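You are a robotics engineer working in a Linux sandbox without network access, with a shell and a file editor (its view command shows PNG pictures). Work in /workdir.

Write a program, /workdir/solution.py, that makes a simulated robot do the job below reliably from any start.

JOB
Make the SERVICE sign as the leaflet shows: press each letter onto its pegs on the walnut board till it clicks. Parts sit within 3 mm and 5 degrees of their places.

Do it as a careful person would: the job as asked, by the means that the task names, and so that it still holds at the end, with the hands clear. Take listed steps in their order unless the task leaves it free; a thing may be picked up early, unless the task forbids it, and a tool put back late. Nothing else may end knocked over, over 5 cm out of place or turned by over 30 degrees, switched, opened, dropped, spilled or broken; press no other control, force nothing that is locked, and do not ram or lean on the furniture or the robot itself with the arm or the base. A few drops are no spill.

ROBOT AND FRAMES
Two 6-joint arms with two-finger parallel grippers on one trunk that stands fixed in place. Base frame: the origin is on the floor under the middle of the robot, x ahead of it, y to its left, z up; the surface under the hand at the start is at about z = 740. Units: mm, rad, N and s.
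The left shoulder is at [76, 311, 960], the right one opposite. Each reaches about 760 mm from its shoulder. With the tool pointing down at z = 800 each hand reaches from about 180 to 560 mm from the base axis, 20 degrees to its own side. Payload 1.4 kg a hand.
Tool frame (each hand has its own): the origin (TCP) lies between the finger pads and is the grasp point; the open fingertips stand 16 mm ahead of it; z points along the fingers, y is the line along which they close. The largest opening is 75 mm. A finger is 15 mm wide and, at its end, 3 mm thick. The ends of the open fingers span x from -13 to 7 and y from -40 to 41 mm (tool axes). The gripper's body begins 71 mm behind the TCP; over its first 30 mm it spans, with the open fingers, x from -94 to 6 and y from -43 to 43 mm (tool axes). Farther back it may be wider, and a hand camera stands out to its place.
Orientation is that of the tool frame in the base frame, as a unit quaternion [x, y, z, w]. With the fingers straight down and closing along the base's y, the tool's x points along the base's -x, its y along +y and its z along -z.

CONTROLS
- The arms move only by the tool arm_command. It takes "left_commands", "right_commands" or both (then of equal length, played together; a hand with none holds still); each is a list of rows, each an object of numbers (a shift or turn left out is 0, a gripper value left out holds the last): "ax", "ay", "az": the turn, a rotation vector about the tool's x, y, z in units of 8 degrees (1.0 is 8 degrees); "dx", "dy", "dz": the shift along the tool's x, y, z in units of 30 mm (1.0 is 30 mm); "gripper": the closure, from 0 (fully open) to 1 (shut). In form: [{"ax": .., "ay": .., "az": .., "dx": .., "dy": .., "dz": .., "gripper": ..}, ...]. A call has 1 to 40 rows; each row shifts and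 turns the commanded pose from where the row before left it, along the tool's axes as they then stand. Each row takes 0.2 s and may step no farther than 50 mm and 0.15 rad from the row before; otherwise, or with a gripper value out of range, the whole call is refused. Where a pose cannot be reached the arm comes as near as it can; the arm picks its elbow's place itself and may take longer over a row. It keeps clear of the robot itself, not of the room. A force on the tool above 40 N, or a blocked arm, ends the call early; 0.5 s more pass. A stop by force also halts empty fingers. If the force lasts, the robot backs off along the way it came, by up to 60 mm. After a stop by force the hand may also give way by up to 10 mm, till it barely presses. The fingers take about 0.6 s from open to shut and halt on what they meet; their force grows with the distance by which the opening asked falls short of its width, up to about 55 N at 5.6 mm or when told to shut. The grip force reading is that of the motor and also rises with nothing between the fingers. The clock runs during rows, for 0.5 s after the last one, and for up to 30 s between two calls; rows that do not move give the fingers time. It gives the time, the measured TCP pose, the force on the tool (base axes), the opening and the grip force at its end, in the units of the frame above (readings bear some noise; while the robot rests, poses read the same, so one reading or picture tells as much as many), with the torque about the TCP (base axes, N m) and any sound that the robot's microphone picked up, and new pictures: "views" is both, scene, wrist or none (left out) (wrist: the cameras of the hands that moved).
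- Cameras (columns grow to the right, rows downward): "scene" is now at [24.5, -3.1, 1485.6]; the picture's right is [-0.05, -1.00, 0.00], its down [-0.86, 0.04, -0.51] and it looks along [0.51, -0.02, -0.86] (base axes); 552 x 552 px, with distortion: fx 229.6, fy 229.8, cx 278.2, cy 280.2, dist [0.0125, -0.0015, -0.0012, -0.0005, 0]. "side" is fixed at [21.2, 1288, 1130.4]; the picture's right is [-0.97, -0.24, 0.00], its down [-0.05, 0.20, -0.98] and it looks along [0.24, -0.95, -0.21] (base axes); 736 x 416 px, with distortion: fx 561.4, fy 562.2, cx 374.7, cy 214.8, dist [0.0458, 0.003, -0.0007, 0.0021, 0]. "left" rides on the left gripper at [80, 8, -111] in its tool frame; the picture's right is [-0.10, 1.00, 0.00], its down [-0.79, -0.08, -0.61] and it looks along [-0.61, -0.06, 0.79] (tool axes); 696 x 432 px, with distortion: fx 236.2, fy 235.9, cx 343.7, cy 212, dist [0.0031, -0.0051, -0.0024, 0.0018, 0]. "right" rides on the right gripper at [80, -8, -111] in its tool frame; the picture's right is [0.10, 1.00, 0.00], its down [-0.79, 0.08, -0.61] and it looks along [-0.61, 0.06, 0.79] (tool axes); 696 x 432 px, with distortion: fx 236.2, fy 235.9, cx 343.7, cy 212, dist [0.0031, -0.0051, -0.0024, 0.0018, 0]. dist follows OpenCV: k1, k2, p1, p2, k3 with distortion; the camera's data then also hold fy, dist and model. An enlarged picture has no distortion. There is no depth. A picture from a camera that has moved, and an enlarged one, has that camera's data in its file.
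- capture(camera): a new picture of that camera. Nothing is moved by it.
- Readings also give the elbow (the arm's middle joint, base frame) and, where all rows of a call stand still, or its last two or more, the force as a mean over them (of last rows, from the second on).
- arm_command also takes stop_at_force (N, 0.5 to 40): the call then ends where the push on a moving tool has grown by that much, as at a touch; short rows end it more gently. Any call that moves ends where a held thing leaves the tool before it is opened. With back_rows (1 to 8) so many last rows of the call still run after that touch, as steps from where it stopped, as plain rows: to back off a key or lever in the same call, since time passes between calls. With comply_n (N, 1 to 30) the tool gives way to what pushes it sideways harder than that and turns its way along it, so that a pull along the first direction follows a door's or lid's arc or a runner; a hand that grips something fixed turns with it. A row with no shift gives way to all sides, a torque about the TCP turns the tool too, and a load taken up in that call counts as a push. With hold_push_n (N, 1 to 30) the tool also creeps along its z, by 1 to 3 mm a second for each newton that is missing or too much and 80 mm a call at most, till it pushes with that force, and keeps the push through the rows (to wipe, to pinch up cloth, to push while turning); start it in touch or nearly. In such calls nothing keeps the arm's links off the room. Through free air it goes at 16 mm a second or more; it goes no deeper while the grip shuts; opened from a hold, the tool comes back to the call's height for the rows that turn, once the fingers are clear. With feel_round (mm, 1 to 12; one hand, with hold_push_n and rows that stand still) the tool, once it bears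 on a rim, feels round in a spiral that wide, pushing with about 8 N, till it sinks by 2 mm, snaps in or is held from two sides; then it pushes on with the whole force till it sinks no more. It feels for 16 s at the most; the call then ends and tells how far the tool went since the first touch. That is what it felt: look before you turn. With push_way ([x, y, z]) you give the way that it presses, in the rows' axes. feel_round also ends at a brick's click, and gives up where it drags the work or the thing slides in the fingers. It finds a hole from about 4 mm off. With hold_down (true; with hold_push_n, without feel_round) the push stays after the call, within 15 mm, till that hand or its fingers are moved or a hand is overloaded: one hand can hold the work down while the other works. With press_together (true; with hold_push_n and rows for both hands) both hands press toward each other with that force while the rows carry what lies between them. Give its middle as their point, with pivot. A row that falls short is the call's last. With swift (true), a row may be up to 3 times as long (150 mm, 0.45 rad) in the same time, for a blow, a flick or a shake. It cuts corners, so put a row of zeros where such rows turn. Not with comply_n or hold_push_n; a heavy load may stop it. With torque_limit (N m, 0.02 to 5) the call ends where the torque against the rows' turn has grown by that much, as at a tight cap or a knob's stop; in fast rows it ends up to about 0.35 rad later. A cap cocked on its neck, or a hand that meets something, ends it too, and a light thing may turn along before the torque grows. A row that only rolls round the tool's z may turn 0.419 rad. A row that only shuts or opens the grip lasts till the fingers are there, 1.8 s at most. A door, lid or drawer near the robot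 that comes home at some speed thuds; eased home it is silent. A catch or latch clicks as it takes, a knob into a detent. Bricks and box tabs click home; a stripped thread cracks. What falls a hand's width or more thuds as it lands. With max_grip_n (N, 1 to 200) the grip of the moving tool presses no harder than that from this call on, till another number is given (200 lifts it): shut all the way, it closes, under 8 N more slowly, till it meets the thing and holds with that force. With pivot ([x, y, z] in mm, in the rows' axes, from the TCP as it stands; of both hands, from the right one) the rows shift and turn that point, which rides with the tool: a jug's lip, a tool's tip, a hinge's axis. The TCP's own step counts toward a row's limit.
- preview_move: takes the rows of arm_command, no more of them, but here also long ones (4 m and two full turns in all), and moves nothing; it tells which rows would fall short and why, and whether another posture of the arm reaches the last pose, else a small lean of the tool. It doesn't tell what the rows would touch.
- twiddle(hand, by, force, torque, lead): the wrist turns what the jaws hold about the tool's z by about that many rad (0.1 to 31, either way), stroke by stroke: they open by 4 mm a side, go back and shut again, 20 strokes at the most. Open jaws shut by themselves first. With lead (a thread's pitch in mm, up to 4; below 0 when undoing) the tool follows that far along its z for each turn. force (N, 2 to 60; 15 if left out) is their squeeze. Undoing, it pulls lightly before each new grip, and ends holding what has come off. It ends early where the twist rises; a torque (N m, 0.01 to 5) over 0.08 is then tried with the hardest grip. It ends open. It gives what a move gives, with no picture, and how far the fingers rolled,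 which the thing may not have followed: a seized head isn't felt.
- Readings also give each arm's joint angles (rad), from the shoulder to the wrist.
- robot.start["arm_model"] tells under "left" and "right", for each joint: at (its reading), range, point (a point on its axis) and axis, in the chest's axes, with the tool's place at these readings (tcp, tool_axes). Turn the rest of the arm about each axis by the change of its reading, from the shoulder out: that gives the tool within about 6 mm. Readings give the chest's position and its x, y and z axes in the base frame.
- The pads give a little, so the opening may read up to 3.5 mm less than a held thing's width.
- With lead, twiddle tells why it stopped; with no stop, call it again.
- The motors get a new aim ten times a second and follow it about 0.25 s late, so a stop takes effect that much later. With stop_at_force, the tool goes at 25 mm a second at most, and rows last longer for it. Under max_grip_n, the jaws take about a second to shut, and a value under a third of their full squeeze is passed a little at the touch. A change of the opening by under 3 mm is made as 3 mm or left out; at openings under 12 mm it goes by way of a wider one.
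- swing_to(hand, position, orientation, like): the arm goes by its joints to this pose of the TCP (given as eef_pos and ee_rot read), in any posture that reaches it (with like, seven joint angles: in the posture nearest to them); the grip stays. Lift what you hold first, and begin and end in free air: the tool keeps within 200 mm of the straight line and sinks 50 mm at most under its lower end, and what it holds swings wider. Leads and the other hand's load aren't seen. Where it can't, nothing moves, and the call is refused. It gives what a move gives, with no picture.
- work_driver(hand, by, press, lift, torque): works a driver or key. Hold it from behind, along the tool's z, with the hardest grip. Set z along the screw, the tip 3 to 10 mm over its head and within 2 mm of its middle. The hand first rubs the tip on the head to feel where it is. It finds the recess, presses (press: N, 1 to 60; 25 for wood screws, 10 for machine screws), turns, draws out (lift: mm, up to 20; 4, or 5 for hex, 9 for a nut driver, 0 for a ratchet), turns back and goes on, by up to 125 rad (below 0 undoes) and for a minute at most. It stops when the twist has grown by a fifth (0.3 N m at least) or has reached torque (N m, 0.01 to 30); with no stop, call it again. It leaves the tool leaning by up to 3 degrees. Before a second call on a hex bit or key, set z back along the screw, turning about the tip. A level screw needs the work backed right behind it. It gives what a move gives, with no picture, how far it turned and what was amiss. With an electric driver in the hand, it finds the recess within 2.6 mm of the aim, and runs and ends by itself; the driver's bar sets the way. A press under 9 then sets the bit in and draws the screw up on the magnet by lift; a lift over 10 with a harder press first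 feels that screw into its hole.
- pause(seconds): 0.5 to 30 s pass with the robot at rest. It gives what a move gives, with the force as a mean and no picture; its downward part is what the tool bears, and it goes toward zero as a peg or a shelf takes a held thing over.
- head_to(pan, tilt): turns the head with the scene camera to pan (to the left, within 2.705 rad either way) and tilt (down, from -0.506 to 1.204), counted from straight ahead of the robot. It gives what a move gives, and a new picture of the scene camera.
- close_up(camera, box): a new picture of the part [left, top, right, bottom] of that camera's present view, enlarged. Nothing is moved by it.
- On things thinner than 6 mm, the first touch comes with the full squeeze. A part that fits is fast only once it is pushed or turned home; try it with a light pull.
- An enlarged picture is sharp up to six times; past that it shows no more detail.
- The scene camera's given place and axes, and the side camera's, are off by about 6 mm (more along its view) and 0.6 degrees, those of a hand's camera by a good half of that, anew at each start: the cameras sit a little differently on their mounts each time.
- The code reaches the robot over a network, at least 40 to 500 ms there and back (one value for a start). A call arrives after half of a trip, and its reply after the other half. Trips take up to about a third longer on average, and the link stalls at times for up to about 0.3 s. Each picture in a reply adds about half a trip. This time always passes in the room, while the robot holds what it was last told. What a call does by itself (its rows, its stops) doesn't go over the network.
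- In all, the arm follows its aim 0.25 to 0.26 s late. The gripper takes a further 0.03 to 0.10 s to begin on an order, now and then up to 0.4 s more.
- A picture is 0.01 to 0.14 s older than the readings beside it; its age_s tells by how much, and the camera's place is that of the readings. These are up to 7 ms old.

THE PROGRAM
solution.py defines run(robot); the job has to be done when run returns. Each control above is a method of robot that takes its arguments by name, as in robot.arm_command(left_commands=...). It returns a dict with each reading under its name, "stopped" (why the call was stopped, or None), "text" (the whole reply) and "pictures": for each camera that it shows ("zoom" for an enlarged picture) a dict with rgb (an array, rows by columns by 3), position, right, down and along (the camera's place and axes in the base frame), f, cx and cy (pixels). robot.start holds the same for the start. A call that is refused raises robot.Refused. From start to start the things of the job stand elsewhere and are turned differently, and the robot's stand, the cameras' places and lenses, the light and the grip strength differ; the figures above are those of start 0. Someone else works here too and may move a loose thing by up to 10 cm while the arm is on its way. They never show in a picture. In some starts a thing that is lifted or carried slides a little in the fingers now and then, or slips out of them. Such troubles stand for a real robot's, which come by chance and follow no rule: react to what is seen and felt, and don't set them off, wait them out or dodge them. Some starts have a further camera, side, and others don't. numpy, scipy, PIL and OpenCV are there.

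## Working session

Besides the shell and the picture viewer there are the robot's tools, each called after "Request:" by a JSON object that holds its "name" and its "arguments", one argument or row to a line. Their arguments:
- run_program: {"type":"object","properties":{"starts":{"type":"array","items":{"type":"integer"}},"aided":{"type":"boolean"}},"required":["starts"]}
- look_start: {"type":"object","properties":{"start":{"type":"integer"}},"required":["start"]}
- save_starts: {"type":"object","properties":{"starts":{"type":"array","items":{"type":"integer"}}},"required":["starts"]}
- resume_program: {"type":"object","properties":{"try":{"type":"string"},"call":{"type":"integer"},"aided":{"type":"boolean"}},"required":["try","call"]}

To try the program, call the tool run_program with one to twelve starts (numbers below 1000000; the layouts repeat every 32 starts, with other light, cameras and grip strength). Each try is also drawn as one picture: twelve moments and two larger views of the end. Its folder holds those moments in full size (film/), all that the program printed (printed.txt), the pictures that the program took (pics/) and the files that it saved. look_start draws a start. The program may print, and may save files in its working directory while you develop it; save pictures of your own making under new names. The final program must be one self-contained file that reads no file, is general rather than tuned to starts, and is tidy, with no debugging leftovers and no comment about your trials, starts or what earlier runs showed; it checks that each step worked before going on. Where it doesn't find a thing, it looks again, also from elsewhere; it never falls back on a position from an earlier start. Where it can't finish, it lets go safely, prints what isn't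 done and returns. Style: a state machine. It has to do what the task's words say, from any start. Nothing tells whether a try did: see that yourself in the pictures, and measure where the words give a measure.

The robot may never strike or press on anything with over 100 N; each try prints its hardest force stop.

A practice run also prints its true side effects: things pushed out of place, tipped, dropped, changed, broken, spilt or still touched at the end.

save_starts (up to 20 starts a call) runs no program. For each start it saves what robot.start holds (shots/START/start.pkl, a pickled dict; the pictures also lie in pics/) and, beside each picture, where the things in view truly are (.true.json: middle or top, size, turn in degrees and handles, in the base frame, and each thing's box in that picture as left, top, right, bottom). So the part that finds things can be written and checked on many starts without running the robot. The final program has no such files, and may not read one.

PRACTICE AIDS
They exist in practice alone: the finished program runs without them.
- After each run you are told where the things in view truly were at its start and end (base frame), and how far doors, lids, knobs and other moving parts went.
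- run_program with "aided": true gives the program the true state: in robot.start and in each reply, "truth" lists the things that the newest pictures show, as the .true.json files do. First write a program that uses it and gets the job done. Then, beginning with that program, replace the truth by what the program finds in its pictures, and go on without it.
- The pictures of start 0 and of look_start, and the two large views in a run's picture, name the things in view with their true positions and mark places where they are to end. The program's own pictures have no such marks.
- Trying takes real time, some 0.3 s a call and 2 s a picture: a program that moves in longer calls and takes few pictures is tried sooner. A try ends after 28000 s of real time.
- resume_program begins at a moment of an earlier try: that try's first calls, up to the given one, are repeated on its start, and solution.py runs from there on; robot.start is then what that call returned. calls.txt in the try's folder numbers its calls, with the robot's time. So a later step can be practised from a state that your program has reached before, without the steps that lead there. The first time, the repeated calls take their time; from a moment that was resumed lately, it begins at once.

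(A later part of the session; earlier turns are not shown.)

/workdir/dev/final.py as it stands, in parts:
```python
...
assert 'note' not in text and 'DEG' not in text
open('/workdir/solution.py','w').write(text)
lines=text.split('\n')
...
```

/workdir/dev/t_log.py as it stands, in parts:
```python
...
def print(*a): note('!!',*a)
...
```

View /tmp/v3003.png

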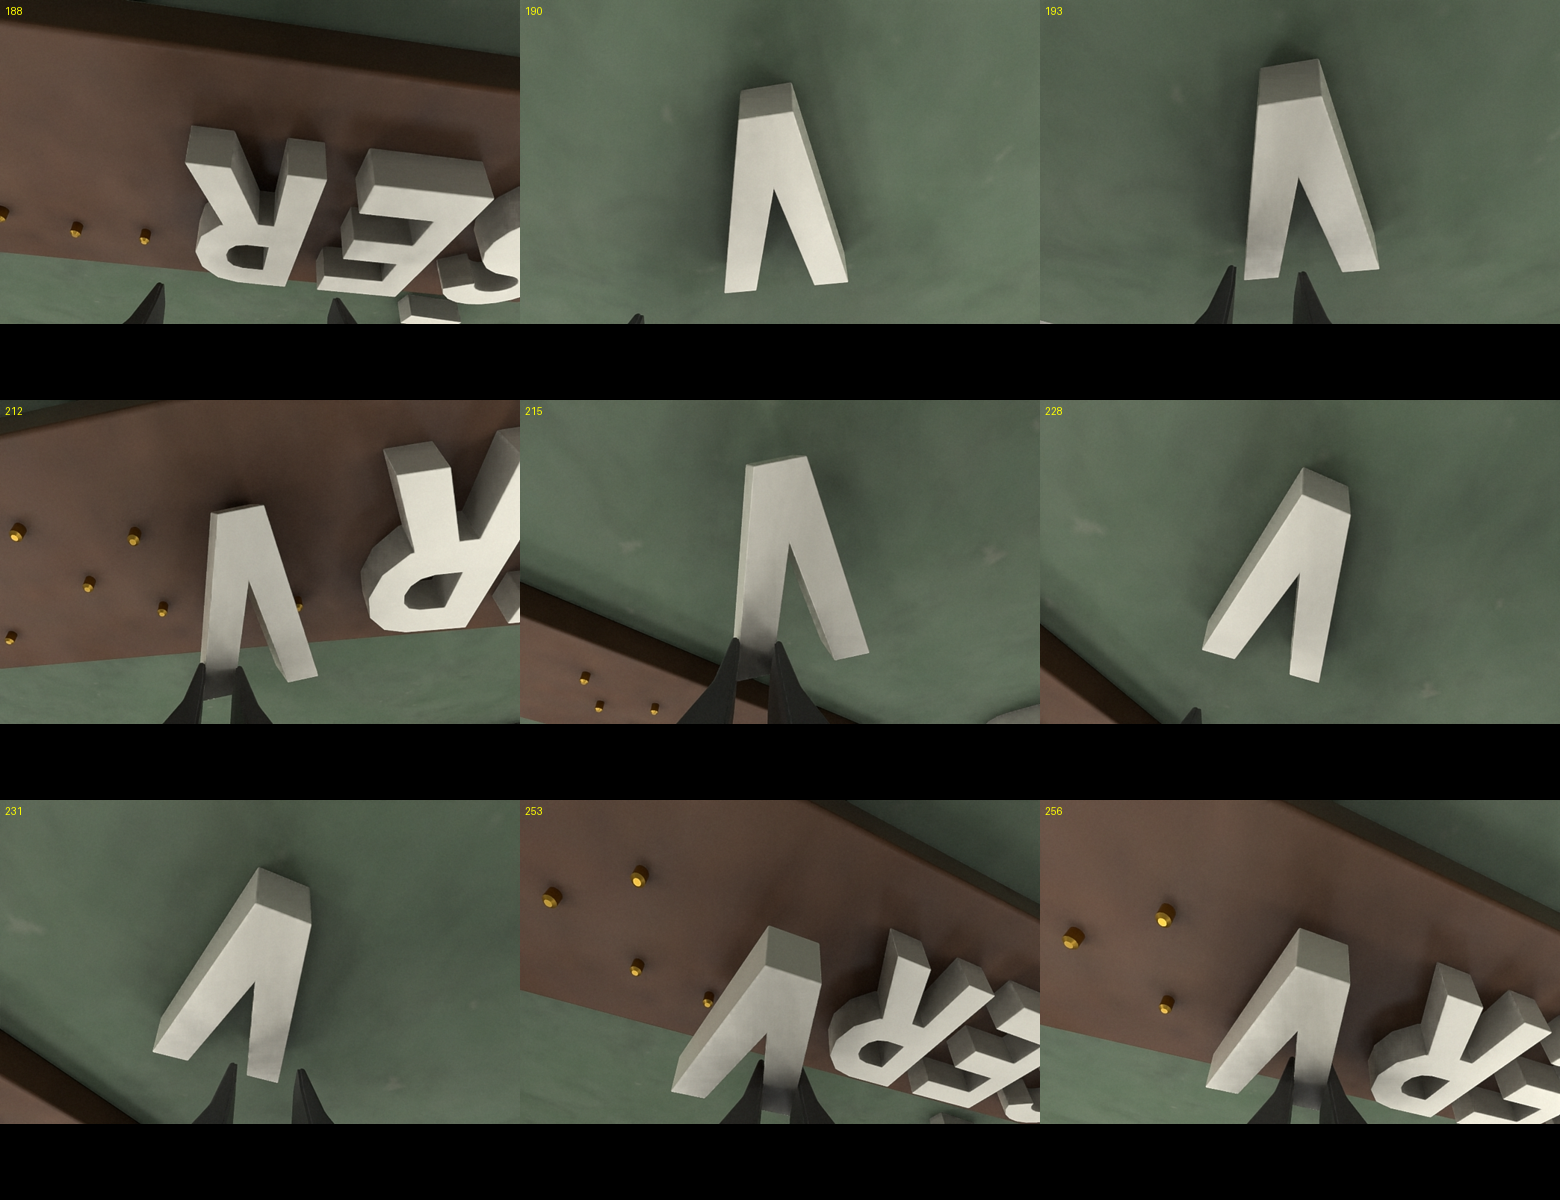

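```bash
cd /workdir && python3 -c "
from PIL import Image, ImageDraw
names=[256,268,291,295,298,310,325,328,355]
W=520
ims=[Image.open(f'runs/046_start3003/pics/{n:03d}_zoom.png').convert('RGB') for n in names]
H=330
sheet=Image.new('RGB',(W*3,H*3))
for k,(n,i) in enumerate(zip(names,ims)):
    i.thumbnail((W,H)); ImageDraw.Draw(i).text((5,5),str(n),fill=(255,255,0)); sheet.paste(i,((k%3)*W,(k//3)*H))
sheet.save('/tmp/v3003b.png')
"; grep -n "def insert" -A95 solution.py
```

```text
1993:    def insert(self):
1994-        """Lower the letter onto its pegs and let go of it."""
1995-        arm = self.arm
1996-        for _ in range(4):
1997-            if not self.can_take(raised(self.goal @ inverse(arm.held), 4), arm.opening + 6, 30):
1998-                break
1999-            arm.move(raised(self.goal @ inverse(arm.held), 14), stride=10)
2000-            arm.settle(raised(self.goal @ inverse(arm.held), 13), 1.5)
2001-            self.sight_both(6)
2002-            arm.settle(raised(self.goal @ inverse(arm.held), 11), 0.8)
2003-            if arm.sink(self.goal @ inverse(arm.held), CATCH + 1, 5) < 4.2:
2004-                self.letter.frame = raised(self.goal, CATCH)
2005-                self.let_go(self.leg.hold.grip.width + 9, 36)
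2006-                return self.inspect
2007-        self.failures.append(self.leg.hold)
2008-        raise Setback(f'the {self.letter.kind} does not go onto its pegs')
2009-
2010-    def revisit(self):
2011-        """Bring a hand over a letter that was put on its pegs earlier, to inspect and press it anew."""
2012-        arm = min(self.arms, key=lambda arm: np.linalg.norm(arm.kin.base - self.goal[:3, 3]))
2013-        self.letter = Letter(WORD[self.place], self.goal)
2014-        self.letters.append(self.letter)
2015-        self.filled.remove(self.place)
2016-        self.bring(arm, raised(press_pose(arm, self.room(), self.goal, self.letter.kind)[0], 35))
2017-        return self.inspect
2018-
2019-    def inspect(self):
2020-        """See whether the letter is on its pegs. It is pressed till it clicks, or gives no more under full force."""
2021-        self.sight_letter(8)
2022-        if not self.on_pegs():
2023-            self.fast.discard(self.place)
2024-            return self.choose
2025-        if 'snap' in self.sounds:
2026-            self.fast.add(self.place)
2027-        elif self.firm_presses < 3:
2028-            return self.press
2029-        self.letters.remove(self.letter)
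2030-        self.filled.add(self.place)
2031-        self.go_to_place(self.place + 1)
2032-        return self.choose
2033-
2034-    def press(self):
2035-        """Press the letter with the fingertips till it clicks."""
2036-        arm, view_from = self.arm, self.arm.tool
2037-        target, tip, opening = press_pose(arm, self.room(), raised(self.goal, CATCH), self.letter.kind)
2038-        self.travel(arm, raised(target, 18))
2039-        arm.grip(opening)
2040-        if arm.opening > opening + 4:
2041-            self.let_go(OPEN, 20)
2042-            raise Setback('the fingers caught on something')
2043-        arm.move(raised(target, 6), stride=10)
2044-        arm.sink(raised(target, -2), 1.0, 2)
2045-        self.firm_presses += arm.press(tip)
2046-        arm.rise(20)
2047-        self.travel(arm, view_from, OPEN)
2048-        return self.inspect
2049-
2050-    def review(self):
2051-        """With the hands away, see with the head camera that every letter is still in its place."""
2052-        self.park(self.arms)
2053-        whole = View(self.robot.head_to(pan=0.0, tilt=1.05)['pictures']['scene'])
2054-        corners = lattice((-240, 240), (-70, 70)).reshape(-1, 3)
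2055-        corners = apply(inverse(whole.pose @ self.head_mount) @ self.board, corners)
2056-        view = View(self.robot.close_up(camera='scene', box=whole.box(corners, 6))['pictures']['zoom'])
2057-        board = track_board(view, inverse(view.pose @ self.head_mount) @ self.board, self.filled, 8).frame
2058-        for index, (kind, _, _) in enumerate(PLACES):
2059-            result = fit(view, board @ seat(index), SHAPES[kind].edges, LYING, 3.0)
2060-            apart, twist = distance(board @ seat(index), result.frame)
2061-            if result.share < 0.6 or apart > 3 or twist > 0.08:
2062-                print(f'The {kind} does not look right.')
2063-                if self.doubts < self.MOST_DOUBTS:
2064-                    self.doubts += 1
2065-                    self.go_to_place(index)
2066-                    return self.choose
2067-                self.fast.discard(index)
2068-        return self.finish
2069-
2070-    def recover(self):
2071-        """After a setback: get the hands clear, then put down what they hold or look at the table again."""
2072-        for arm in self.arms:
2073-            if arm.held is not None:
2074-                arm.wait(0.6)
2075-            rise = TABLE_Z + 75 - arm.tool[2, 3]
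2076-            if rise > 8 or self.room().clearance(arm, arm.tool, arm.opening) < 0:
2077-                ways = np.array([shift(out, 0, max(rise, 15)) @ arm.tool for out in (0, 25, -25, 50)])
2078-                room = np.minimum(self.room().clearance(arm, ways, arm.opening), arm.joints_for(ways)[1])
2079-                ranked = np.argsort(-np.minimum(room, 3), kind='stable')
2080-                self.retreats += 1
2081-                arm.move(ways[ranked[(self.retreats - 1) // 2 % len(ways)]], stride=12)
2082-                self.retreats = 0
2083-        return self.unload if any(arm.held is not None for arm in self.arms) else self.survey
2084-
2085-    def finish(self):
2086-        """Lay down a letter that is still in the hand, and take the hands away."""
2087-        if self.arm and self.arm.held is not None:
2088-            self.arm.sink(self.grounded(self.arm.tool), 1.0, 2, 6)
```

View /tmp/v3003b.png

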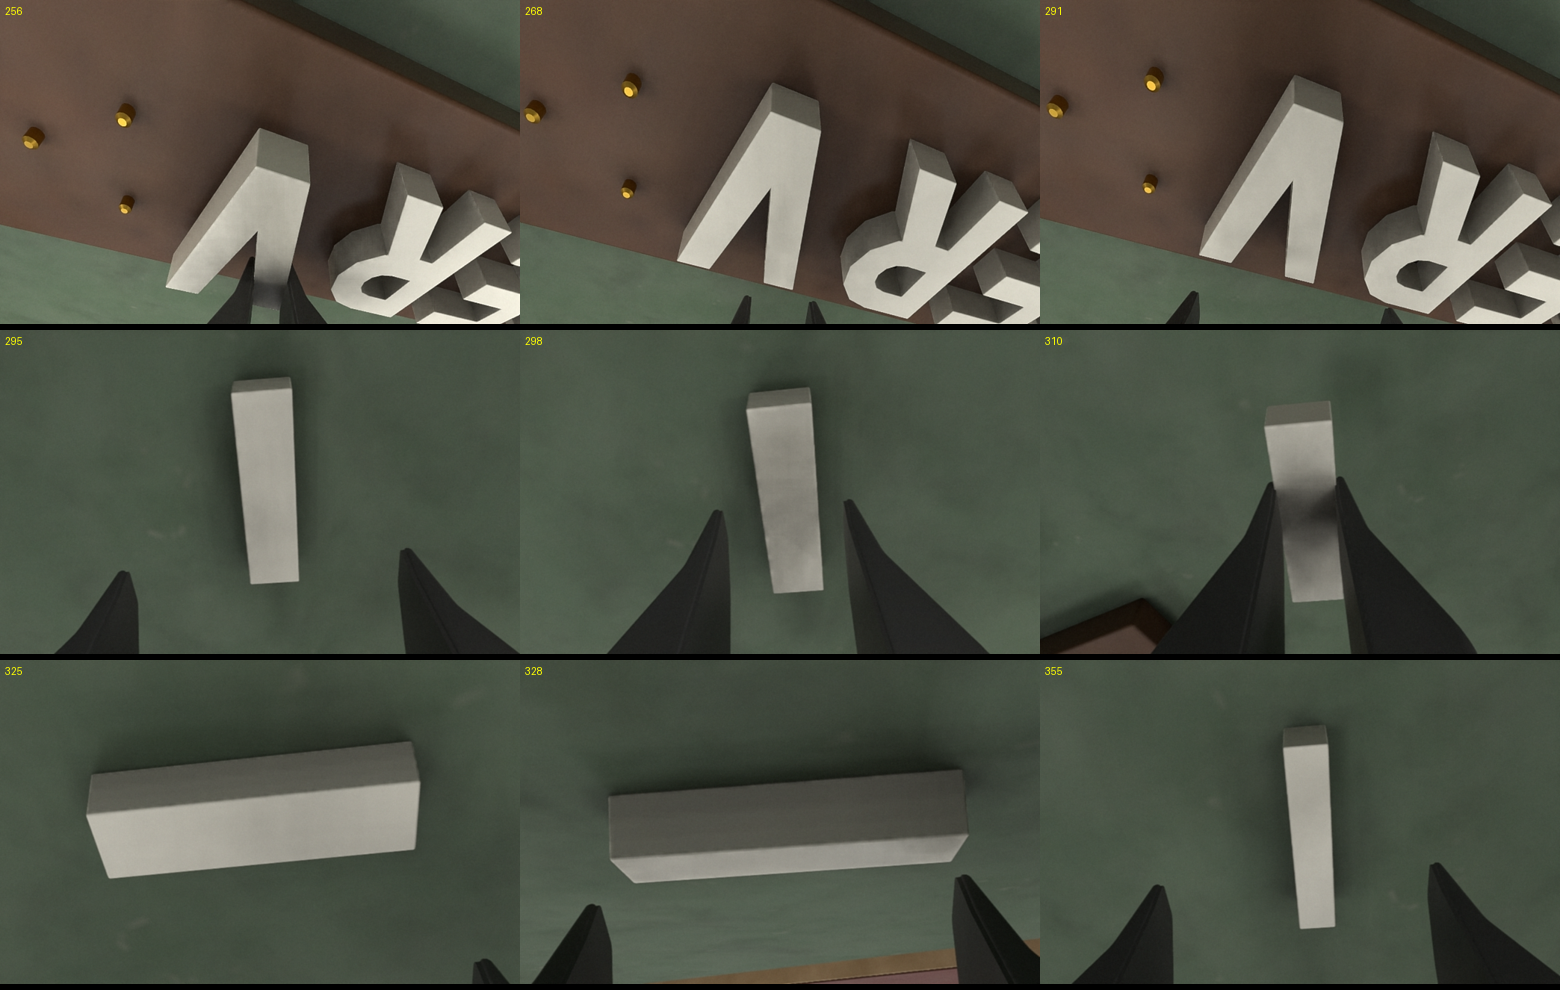

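```bash
cd /workdir && python3 -c "
from PIL import Image, ImageDraw
import glob,os
fs=[f for f in sorted(glob.glob('runs/045_start153/pics/*_zoom.png')) if 200<=int(os.path.basename(f)[:3])<=320][:12]
W=400;H=252
sheet=Image.new('RGB',(W*4,H*3))
for k,f in enumerate(fs):
    i=Image.open(f).convert('RGB'); i.thumbnail((W,H)); ImageDraw.Draw(i).text((5,5),os.path.basename(f)[:3],fill=(255,255,0)); sheet.paste(i,((k%4)*W,(k//4)*H))
sheet.save('/tmp/v153.png')
"
```

```text
(no output)
```

View /tmp/v153.png

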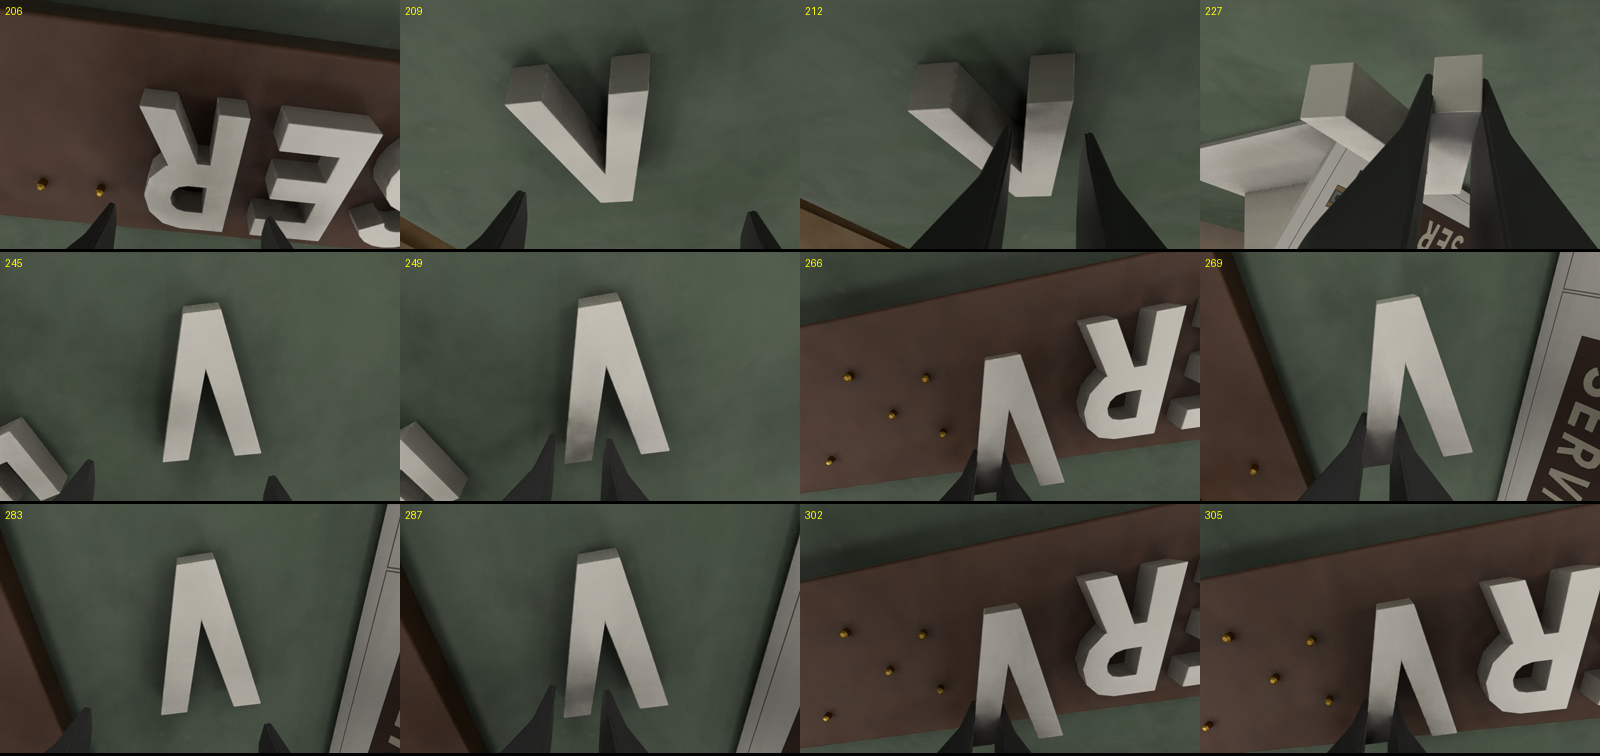

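Request:
{"name": "run_program", "arguments": {
  "starts": [163,164,165,166,167,168,169,170,171,172,173,174],
  "aided": false
}}

```text
start 163: the program ran to its end; ended at 781 s after 505 calls; force stops 0; side effects: none; picture: runs/048_start163/film.png
truly, at the start (base frame, mm): letter s middle [401.0, 381.0, 749.0], turned 34.0 degrees; letter e middle [547.0, 359.0, 749.0], turned -88.0 degrees; letter r middle [577.0, -278.0, 749.0], turned -80.0 degrees; letter v middle [602.0, -438.0, 749.0], turned -3.0 degrees; letter i middle [576.0, 58.0, 747.0], turned 41.0 degrees; letter c middle [312.0, 106.0, 749.0], turned 30.0 degrees; letter e middle [612.0, -196.0, 749.0], turned 98.0 degrees; letter f middle [462.0, -292.0, 749.0], turned -96.0 degrees; letter l middle [615.0, 230.0, 749.0], turned -95.0 degrees
truly, at the end (base frame, mm): letter s middle [482.0, 207.0, 772.0], turned 90.0 degrees; letter e middle [482.0, 144.0, 772.0], turned -90.0 degrees; letter r middle [482.0, 81.0, 772.0], turned -90.0 degrees; letter v middle [482.0, 12.0, 772.0], turned -90.0 degrees; letter i middle [482.0, -39.0, 772.0], turned -90.0 degrees; letter c middle [482.0, -87.0, 772.0], turned -90.0 degrees; letter e middle [482.0, -149.0, 772.0], turned -90.0 degrees
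approach: the E is not where it was
Done: the sign reads SERVICE.

start 164: the program ran to its end; ended at 943 s after 570 calls; force stops 0; side effects: none; picture: runs/048_start164/film.png
truly, at the start (base frame, mm): letter s middle [671.0, -67.0, 749.0], turned -16.0 degrees; letter e middle [318.0, -86.0, 749.0], turned 175.0 degrees; letter r middle [652.0, -175.0, 749.0], turned -29.0 degrees; letter v middle [287.0, -505.0, 749.0], turned -55.0 degrees; letter i middle [619.0, 379.0, 747.0], turned -125.0 degrees; letter c middle [495.0, 300.0, 749.0], turned -111.0 degrees; letter e middle [357.0, -337.0, 749.0], turned 144.0 degrees; letter f middle [462.0, -442.0, 749.0], turned -96.0 degrees; letter l middle [615.0, 80.0, 749.0], turned -95.0 degrees
truly, at the end (base frame, mm): letter s middle [482.0, 57.0, 772.0], turned -90.0 degrees; letter e middle [482.0, -6.0, 772.0], turned -90.0 degrees; letter r middle [482.0, -69.0, 772.0], turned -90.0 degrees; letter v middle [482.0, -138.0, 772.0], turned -90.0 degrees; letter i middle [482.0, -189.0, 772.0], turned 90.0 degrees; letter c middle [482.0, -237.0, 772.0], turned -91.0 degrees; letter e middle [482.0, -299.0, 772.0], turned -90.0 degrees; letter f middle [462.0, -442.0, 749.0], turned -96.0 degrees
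grasp: the fingers did not close on the S
set_down: right arm: the letter slipped out
Done: the sign reads SERVICE.

start 165: the program ran to its end; ended at 817 s after 510 calls; force stops 0; side effects: none; picture: runs/048_start165/film.png
truly, at the start (base frame, mm): letter s middle [327.0, 294.0, 749.0], turned 171.0 degrees; letter e middle [334.0, 142.0, 749.0], turned 2.0 degrees; letter r middle [650.0, -101.0, 749.0], turned 118.0 degrees; letter v middle [358.0, -544.0, 749.0], turned -67.0 degrees; letter i middle [549.0, 197.0, 747.0], turned 73.0 degrees; letter c middle [558.0, 310.0, 749.0], turned -25.0 degrees; letter e middle [606.0, -277.0, 749.0], turned -162.0 degrees; letter f middle [462.0, -442.0, 749.0], turned -96.0 degrees; letter l middle [615.0, 80.0, 749.0], turned -95.0 degrees
truly, at the end (base frame, mm): letter s middle [482.0, 57.0, 772.0], turned -90.0 degrees; letter e middle [482.0, -6.0, 772.0], turned -89.0 degrees; letter r middle [482.0, -69.0, 772.0], turned -90.0 degrees; letter v middle [482.0, -138.0, 772.0], turned -90.0 degrees; letter i middle [482.0, -189.0, 772.0], turned 90.0 degrees; letter c middle [482.0, -236.0, 772.0], turned -91.0 degrees; letter e middle [482.0, -299.0, 772.0], turned -90.0 degrees; letter f middle [462.0, -442.0, 749.0], turned -96.0 degrees
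grasp: the E is not where it was
Done: the sign reads SERVICE.

start 166: the program ran to its end; ended at 688 s after 493 calls; force stops 0; side effects: none; picture: runs/048_start166/film.png
truly, at the start (base frame, mm): letter s middle [568.0, 281.0, 749.0], turned 44.0 degrees; letter e middle [542.0, 62.0, 749.0], turned 27.0 degrees; letter r middle [582.0, -208.0, 749.0], turned -100.0 degrees; letter v middle [254.0, -7.0, 749.0], turned -18.0 degrees; letter i middle [289.0, 249.0, 747.0], turned 150.0 degrees; letter c middle [542.0, 406.0, 749.0], turned 41.0 degrees; letter e middle [455.0, -452.0, 749.0], turned -27.0 degrees; letter f middle [412.0, -342.0, 749.0], turned -96.0 degrees; letter l middle [565.0, 180.0, 749.0], turned -95.0 degrees
truly, at the end (base frame, mm): letter s middle [432.0, 157.0, 772.0], turned 90.0 degrees; letter e middle [432.0, -199.0, 772.0], turned -90.0 degrees; letter r middle [432.0, 31.0, 772.0], turned -90.0 degrees; letter v middle [432.0, -38.0, 772.0], turned -90.0 degrees; letter i middle [432.0, -89.0, 772.0], turned -90.0 degrees; letter c middle [432.0, -136.0, 772.0], turned -91.0 degrees; letter e middle [432.0, 94.0, 772.0], turned -90.0 degrees; letter f middle [412.0, -342.0, 749.0], turned -96.0 degrees
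insert: the V does not go onto its pegs
set_down: left arm: the letter slipped out
Done: the sign reads SERVICE.

start 167: the program ran to its end; ended at 875 s after 485 calls; force stops 0; side effects: none; picture: runs/048_start167/film.png
truly, at the start (base frame, mm): letter s middle [386.0, 380.0, 749.0], turned 152.0 degrees; letter e middle [583.0, 135.0, 749.0], turned 102.0 degrees; letter r middle [561.0, -198.0, 749.0], turned 27.0 degrees; letter v middle [307.0, -464.0, 749.0], turned -77.0 degrees; letter i middle [647.0, 291.0, 747.0], turned -86.0 degrees; letter c middle [301.0, 495.0, 749.0], turned 93.0 degrees; letter e middle [644.0, -331.0, 749.0], turned -3.0 degrees; letter f middle [412.0, -292.0, 749.0], turned -96.0 degrees; letter l middle [565.0, 230.0, 749.0], turned -95.0 degrees
truly, at the end (base frame, mm): letter s middle [432.0, 207.0, 772.0], turned 90.0 degrees; letter e middle [432.0, 144.0, 772.0], turned -90.0 degrees; letter r middle [432.0, 81.0, 772.0], turned -90.0 degrees; letter v middle [432.0, 12.0, 772.0], turned -90.0 degrees; letter i middle [432.0, -39.0, 772.0], turned 90.0 degrees; letter c middle [432.0, -86.0, 772.0], turned -90.0 degrees; letter e middle [432.0, -149.0, 772.0], turned -90.0 degrees
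Done: the sign reads SERVICE.

start 168: the program ran to its end; ended at 957 s after 589 calls; force stops 0; side effects: none; picture: runs/048_start168/film.png
truly, at the start (base frame, mm): letter s middle [553.0, 176.0, 749.0], turned 26.0 degrees; letter e middle [256.0, 104.0, 749.0], turned 68.0 degrees; letter r middle [607.0, -335.0, 749.0], turned -155.0 degrees; letter v middle [316.0, -527.0, 749.0], turned -177.0 degrees; letter i middle [284.0, -29.0, 747.0], turned 149.0 degrees; letter c middle [374.0, 317.0, 749.0], turned 157.0 degrees; letter e middle [535.0, -531.0, 749.0], turned -102.0 degrees; letter f middle [412.0, -442.0, 749.0], turned -96.0 degrees; letter l middle [565.0, 80.0, 749.0], turned -95.0 degrees
truly, at the end (base frame, mm): letter s middle [432.0, 57.0, 772.0], turned 90.0 degrees; letter e middle [432.0, -299.0, 772.0], turned -90.0 degrees; letter r middle [432.0, -69.0, 772.0], turned -90.0 degrees; letter v middle [432.0, -138.0, 772.0], turned -90.0 degrees; letter i middle [432.0, -189.0, 772.0], turned -90.0 degrees; letter c middle [432.0, -237.0, 772.0], turned -90.0 degrees; letter e middle [432.0, -6.0, 772.0], turned -90.0 degrees; letter f middle [412.0, -442.0, 749.0], turned -96.0 degrees
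grasp: left arm: the letter slipped out
grasp: right arm: the letter slipped out
Done: the sign reads SERVICE.

start 169: the program ran to its end; ended at 713 s after 491 calls; force stops 0; side effects: none; picture: runs/048_start169/film.png
truly, at the start (base frame, mm): letter s middle [308.0, 207.0, 749.0], turned -164.0 degrees; letter e middle [490.0, 352.0, 749.0], turned -168.0 degrees; letter r middle [280.0, -234.0, 749.0], turned -103.0 degrees; letter v middle [517.0, -503.0, 749.0], turned -99.0 degrees; letter i middle [432.0, 254.0, 747.0], turned -15.0 degrees; letter c middle [334.0, 430.0, 749.0], turned 82.0 degrees; letter e middle [577.0, -309.0, 749.0], turned -158.0 degrees; letter f middle [412.0, -392.0, 749.0], turned -96.0 degrees; letter l middle [565.0, 130.0, 749.0], turned -95.0 degrees
truly, at the end (base frame, mm): letter s middle [432.0, 107.0, 772.0], turned -90.0 degrees; letter e middle [432.0, 44.0, 772.0], turned -90.0 degrees; letter r middle [432.0, -19.0, 772.0], turned -90.0 degrees; letter v middle [432.0, -88.0, 772.0], turned -89.0 degrees; letter i middle [432.0, -139.0, 772.0], turned -90.0 degrees; letter c middle [432.0, -186.0, 772.0], turned -90.0 degrees; letter e middle [432.0, -249.0, 772.0], turned -90.0 degrees; letter f middle [412.0, -392.0, 749.0], turned -96.0 degrees
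Done: the sign reads SERVICE.

start 170: the program ran to its end; ended at 626 s after 462 calls; force stops 0; side effects: none; picture: runs/048_start170/film.png
truly, at the start (base frame, mm): letter s middle [601.0, -7.0, 749.0], turned 25.0 degrees; letter e middle [530.0, 449.0, 749.0], turned 168.0 degrees; letter r middle [322.0, -115.0, 749.0], turned -39.0 degrees; letter v middle [616.0, -274.0, 749.0], turned -173.0 degrees; letter i middle [310.0, 193.0, 747.0], turned -64.0 degrees; letter c middle [443.0, 354.0, 749.0], turned -111.0 degrees; letter e middle [597.0, -122.0, 749.0], turned -28.0 degrees; letter f middle [412.0, -292.0, 749.0], turned -96.0 degrees; letter l middle [565.0, 230.0, 749.0], turned -95.0 degrees
truly, at the end (base frame, mm): letter s middle [432.0, 207.0, 772.0], turned 90.0 degrees; letter e middle [432.0, 144.0, 772.0], turned -90.0 degrees; letter r middle [432.0, 81.0, 772.0], turned -91.0 degrees; letter v middle [432.0, 12.0, 772.0], turned -91.0 degrees; letter i middle [432.0, -39.0, 772.0], turned 91.0 degrees; letter c middle [432.0, -87.0, 772.0], turned -90.0 degrees; letter e middle [432.0, -149.0, 772.0], turned -90.0 degrees
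Done: the sign reads SERVICE.

start 171: the program ran to its end; ended at 823 s after 601 calls; force stops 0; side effects: none; picture: runs/048_start171/film.png
truly, at the start (base frame, mm): letter s middle [495.0, 241.0, 749.0], turned -132.0 degrees; letter e middle [594.0, -91.0, 749.0], turned -167.0 degrees; letter r middle [584.0, -258.0, 749.0], turned 47.0 degrees; letter v middle [374.0, -534.0, 749.0], turned 49.0 degrees; letter i middle [383.0, 390.0, 747.0], turned -63.0 degrees; letter c middle [302.0, 70.0, 749.0], turned -7.0 degrees; letter e middle [666.0, -416.0, 749.0], turned 108.0 degrees; letter f middle [412.0, -442.0, 749.0], turned -96.0 degrees; letter l middle [565.0, 80.0, 749.0], turned -95.0 degrees
truly, at the end (base frame, mm): letter s middle [432.0, 57.0, 772.0], turned -90.0 degrees; letter e middle [432.0, -299.0, 772.0], turned -90.0 degrees; letter r middle [432.0, -69.0, 772.0], turned -90.0 degrees; letter v middle [432.0, -138.0, 772.0], turned -90.0 degrees; letter i middle [432.0, -189.0, 772.0], turned 90.0 degrees; letter c middle [432.0, -237.0, 772.0], turned -90.0 degrees; letter e middle [432.0, -6.0, 772.0], turned -90.0 degrees; letter f middle [412.0, -442.0, 749.0], turned -96.0 degrees
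approach: the lying I is not where it was
grasp: right arm: the letter slipped out
grasp: the fingers did not close on the E
Done: the sign reads SERVICE.

start 172: the program ran to its end; ended at 795 s after 533 calls; force stops 0; side effects: none; picture: runs/048_start172/film.png
truly, at the start (base frame, mm): letter s middle [530.0, 183.0, 749.0], turned 107.0 degrees; letter e middle [328.0, 191.0, 749.0], turned 20.0 degrees; letter r middle [559.0, -101.0, 749.0], turned -96.0 degrees; letter v middle [555.0, -595.0, 749.0], turned -90.0 degrees; letter i middle [341.0, 30.0, 747.0], turned 0.0 degrees; letter c middle [230.0, 207.0, 749.0], turned 100.0 degrees; letter e middle [557.0, -191.0, 749.0], turned 98.0 degrees; letter f middle [412.0, -442.0, 749.0], turned -96.0 degrees; letter l middle [565.0, 80.0, 749.0], turned -95.0 degrees
truly, at the end (base frame, mm): letter s middle [432.0, 57.0, 772.0], turned 90.0 degrees; letter e middle [432.0, -6.0, 772.0], turned -91.0 degrees; letter r middle [432.0, -69.0, 772.0], turned -90.0 degrees; letter v middle [432.0, -138.0, 772.0], turned -91.0 degrees; letter i middle [432.0, -189.0, 772.0], turned 90.0 degrees; letter c middle [432.0, -237.0, 772.0], turned -90.0 degrees; letter e middle [432.0, -299.0, 772.0], turned -90.0 degrees; letter f middle [412.0, -442.0, 749.0], turned -96.0 degrees
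grasp: the S is not where it was
Done: the sign reads SERVICE.

start 173: the program ran to its end; ended at 795 s after 613 calls; force stops 0; side effects: none; picture: runs/048_start173/film.png
truly, at the start (base frame, mm): letter s middle [258.0, 10.0, 749.0], turned 79.0 degrees; letter e middle [545.0, 186.0, 749.0], turned -150.0 degrees; letter r middle [574.0, -288.0, 749.0], turned -69.0 degrees; letter v middle [595.0, -413.0, 749.0], turned -7.0 degrees; letter i middle [490.0, 293.0, 747.0], turned -60.0 degrees; letter c middle [352.0, 225.0, 749.0], turned -9.0 degrees; letter e middle [636.0, -587.0, 749.0], turned 136.0 degrees; letter f middle [412.0, -442.0, 749.0], turned -96.0 degrees
truly, at the end (base frame, mm): letter s middle [432.0, 57.0, 772.0], turned 90.0 degrees; letter e middle [432.0, -6.0, 772.0], turned -90.0 degrees; letter r middle [432.0, -69.0, 772.0], turned -90.0 degrees; letter v middle [432.0, -138.0, 772.0], turned -90.0 degrees; letter i middle [432.0, -189.0, 772.0], turned 91.0 degrees; letter c middle [432.0, -237.0, 772.0], turned -89.0 degrees; letter e middle [432.0, -299.0, 772.0], turned -90.0 degrees; letter f middle [412.0, -442.0, 749.0], turned -96.0 degrees
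grasp: left arm: the letter slipped out
insert: the V does not go onto its pegs
Done: the sign reads SERVICE.

start 174: the program ran to its end; ended at 692 s after 528 calls; force stops 0; side effects: none; picture: runs/048_start174/film.png
truly, at the start (base frame, mm): letter s middle [387.0, 418.0, 749.0], turned 163.0 degrees; letter e middle [392.0, 293.0, 749.0], turned -59.0 degrees; letter r middle [287.0, -451.0, 749.0], turned -69.0 degrees; letter v middle [498.0, -570.0, 749.0], turned 175.0 degrees; letter i middle [477.0, 402.0, 747.0], turned -96.0 degrees; letter c middle [367.0, -3.0, 749.0], turned -175.0 degrees; letter e middle [336.0, -261.0, 749.0], turned 114.0 degrees; letter f middle [462.0, -392.0, 749.0], turned -96.0 degrees; letter l middle [615.0, 130.0, 749.0], turned -95.0 degrees
truly, at the end (base frame, mm): letter s middle [482.0, 107.0, 772.0], turned 90.0 degrees; letter e middle [482.0, 44.0, 772.0], turned -90.0 degrees; letter r middle [482.0, -19.0, 772.0], turned -90.0 degrees; letter v middle [482.0, -88.0, 772.0], turned -90.0 degrees; letter i middle [482.0, -139.0, 772.0], turned 90.0 degrees; letter c middle [482.0, -187.0, 772.0], turned -91.0 degrees; letter e middle [482.0, -249.0, 772.0], turned -90.0 degrees
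Done: the sign reads SERVICE.
```

View /workdir/runs/048_start173/film.png

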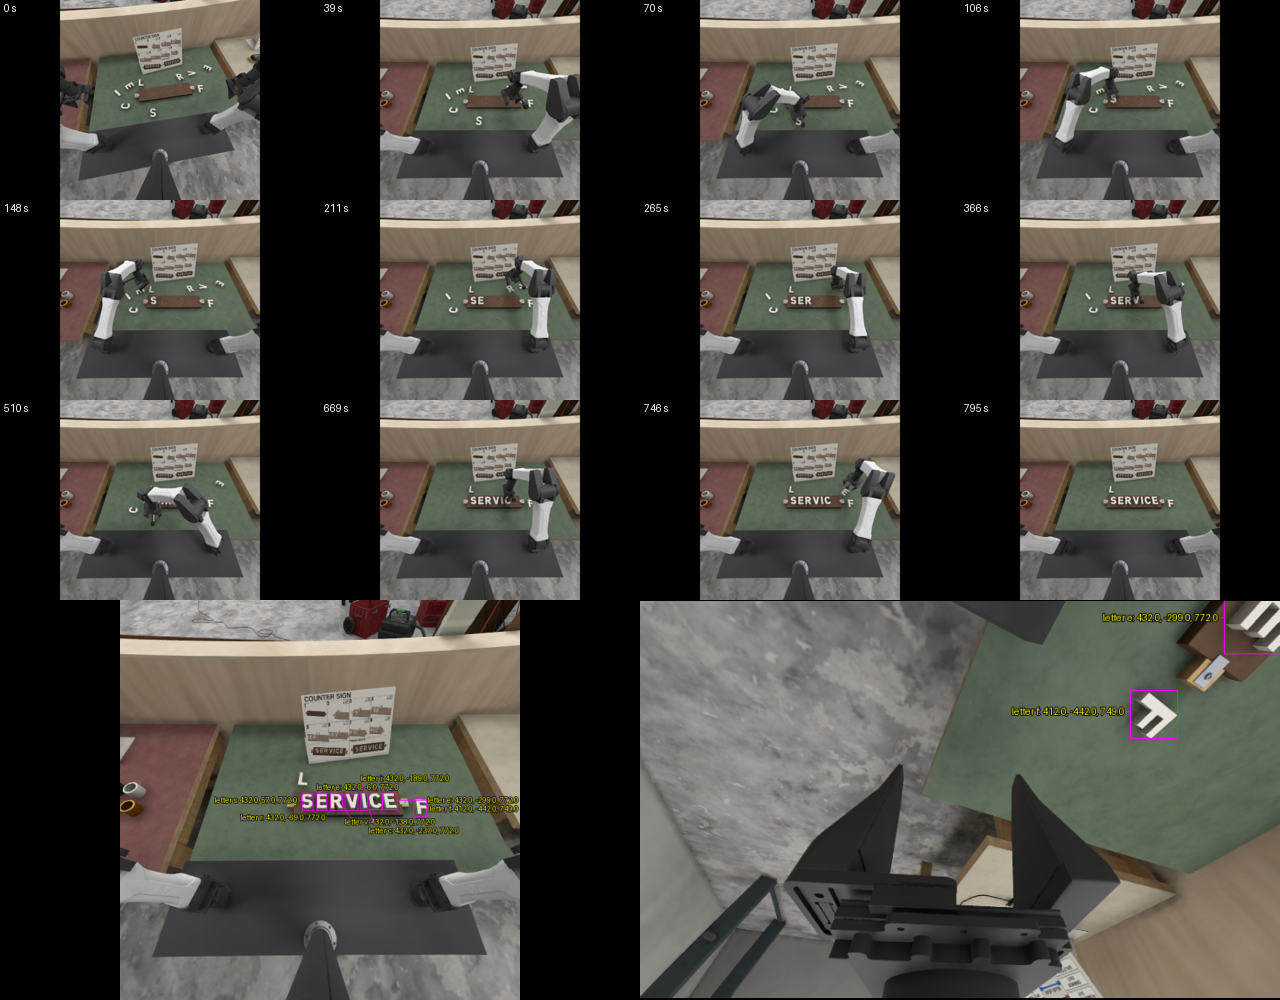

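```bash
cd /workdir && ls runs/048_start173 runs/048_start173/film && python3 -c "
from PIL import Image, ImageDraw
import glob,os
W=520;H=330
sheet=Image.new('RGB',(W*3,H*4))
for k,s in enumerate(range(163,175)):
    f=sorted(glob.glob(f'runs/048_start{s}/pics/*_zoom.png'))[-1]
    i=Image.open(f).convert('RGB'); i.thumbnail((W,H)); ImageDraw.Draw(i).text((5,5),str(s),fill=(255,255,0)); sheet.paste(i,((k%3)*W,(k//3)*H))
sheet.save('/tmp/ends.png')
"; cmp solution.py final_b.py && echo same
```

```text
runs/048_start173:
calls.txt
film
film.png
pics
printed.txt
solution.py

runs/048_start173/film:
00_0s.png
01_39s.png
02_70s.png
03_106s.png
04_148s.png
05_211s.png
06_265s.png
07_366s.png
08_510s.png
09_669s.png
10_746s.png
11_795s.png
same
```

View /tmp/ends.png

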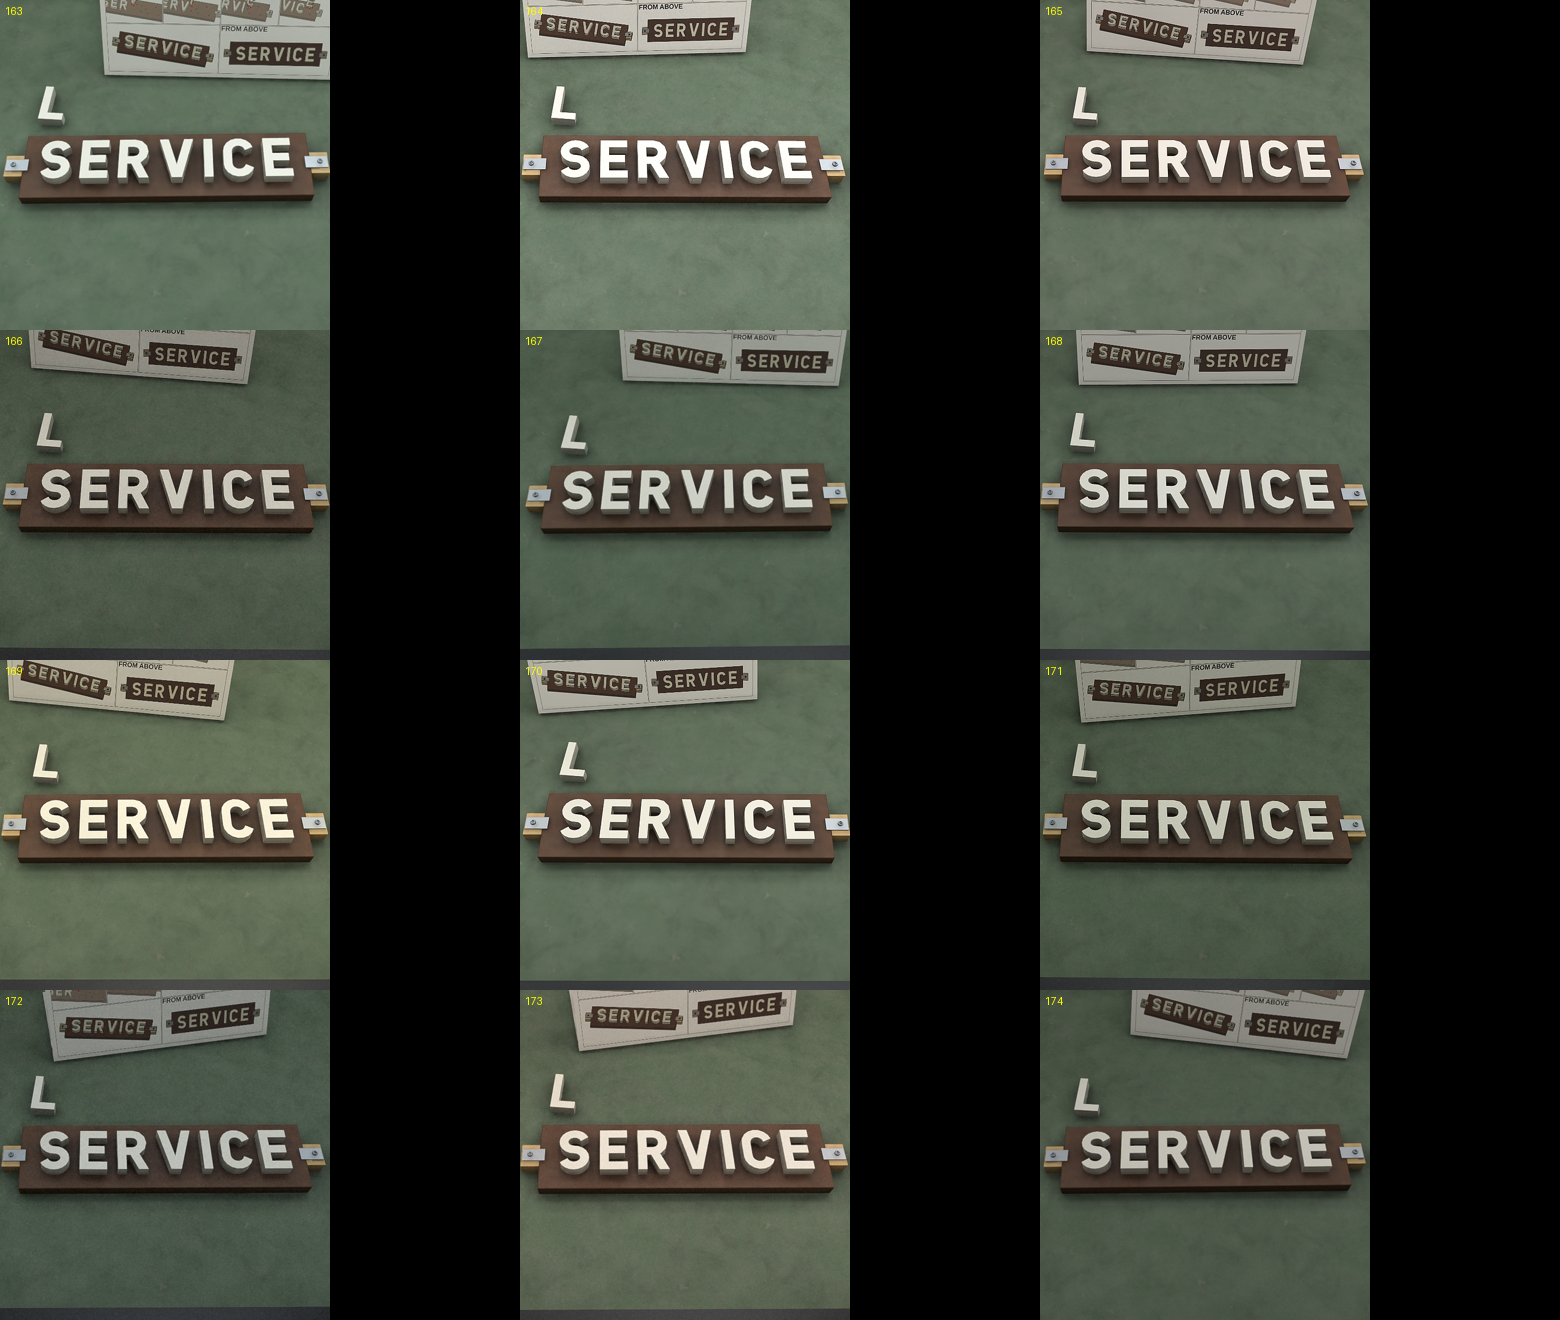

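```bash
cd /workdir && python3 - <<'E'
import glob,filecmp,re,collections
runs=[d for d in sorted(glob.glob('runs/04*_start*')) if filecmp.cmp(d+'/solution.py','solution.py',False)]
print(len(runs))
c=collections.defaultdict(list)
for d in runs:
    for k in {re.sub(r'\b(lying )?[SERVIC]\b','X',re.sub(r'^\w+: ((left|right) arm: )?','',l.strip())) for l in open(d+'/printed.txt') if l.strip()}:
        c[k].append(d.split('start')[1])
for k,v in c.items(): print(len(v),k,v if len(v)<20 else '')
E
grep -h "does not go onto" runs/04[568]_start*/printed.txt; grep -nE "open\(|imwrite|pickle|truth|TODO" solution.py | head
```

```text
24
24 the sign reads SERVICE. 
9 the letter slipped out ['156', '157', '160', '161', '164', '166', '168', '171', '173']
6 the X is not where it was ['2011', '5007', '163', '165', '171', '172']
3 the X does not go onto its pegs ['3003', '166', '173']
2 the fingers did not close on the X ['164', '171']
insert: the V does not go onto its pegs
insert: the V does not go onto its pegs
insert: the V does not go onto its pegs
insert: the V does not go onto its pegs
909:    """One arm with its camera, and a running estimate of how its readings differ from the truth.
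```

```bash
cd /workdir && ls -d runs/045* | tr '\n' ' '; echo; diff runs/045_start153/solution.py solution.py; python3 - <<'E'
import glob,re,collections
runs=sorted(glob.glob('runs/04[568]_start*'))
print(len(runs))
c=collections.defaultdict(list)
for d in runs:
    for k in {re.sub(r'\b(lying )?[SERVIC]\b','X',re.sub(r'^\w+: ((left|right) arm: )?','',l.strip())) for l in open(d+'/printed.txt') if l.strip()}:
        c[k].append(d.split('start')[1])
for k,v in c.items(): print(len(v),k,v if len(v)<20 else '')
E
```

```text
runs/045_start141 runs/045_start142 runs/045_start143 runs/045_start144 runs/045_start145 runs/045_start147 runs/045_start148 runs/045_start149 runs/045_start150 runs/045_start151 runs/045_start152 runs/045_start153 
1113a1114
> 
1495a1497,1498
> 
> 
36
10 the X is not where it was ['141', '142', '143', '148', '2011', '5007', '163', '165', '171', '172']
36 the sign reads SERVICE. 
15 the letter slipped out ['141', '147', '148', '150', '151', '153', '156', '157', '160', '161', '164', '166', '168', '171', '173']
1 the fingers do not get down beside the X ['145']
4 the X does not go onto its pegs ['153', '3003', '166', '173']
1 the X does not get down to the table ['153']
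2 the fingers did not close on the X ['164', '171']
```

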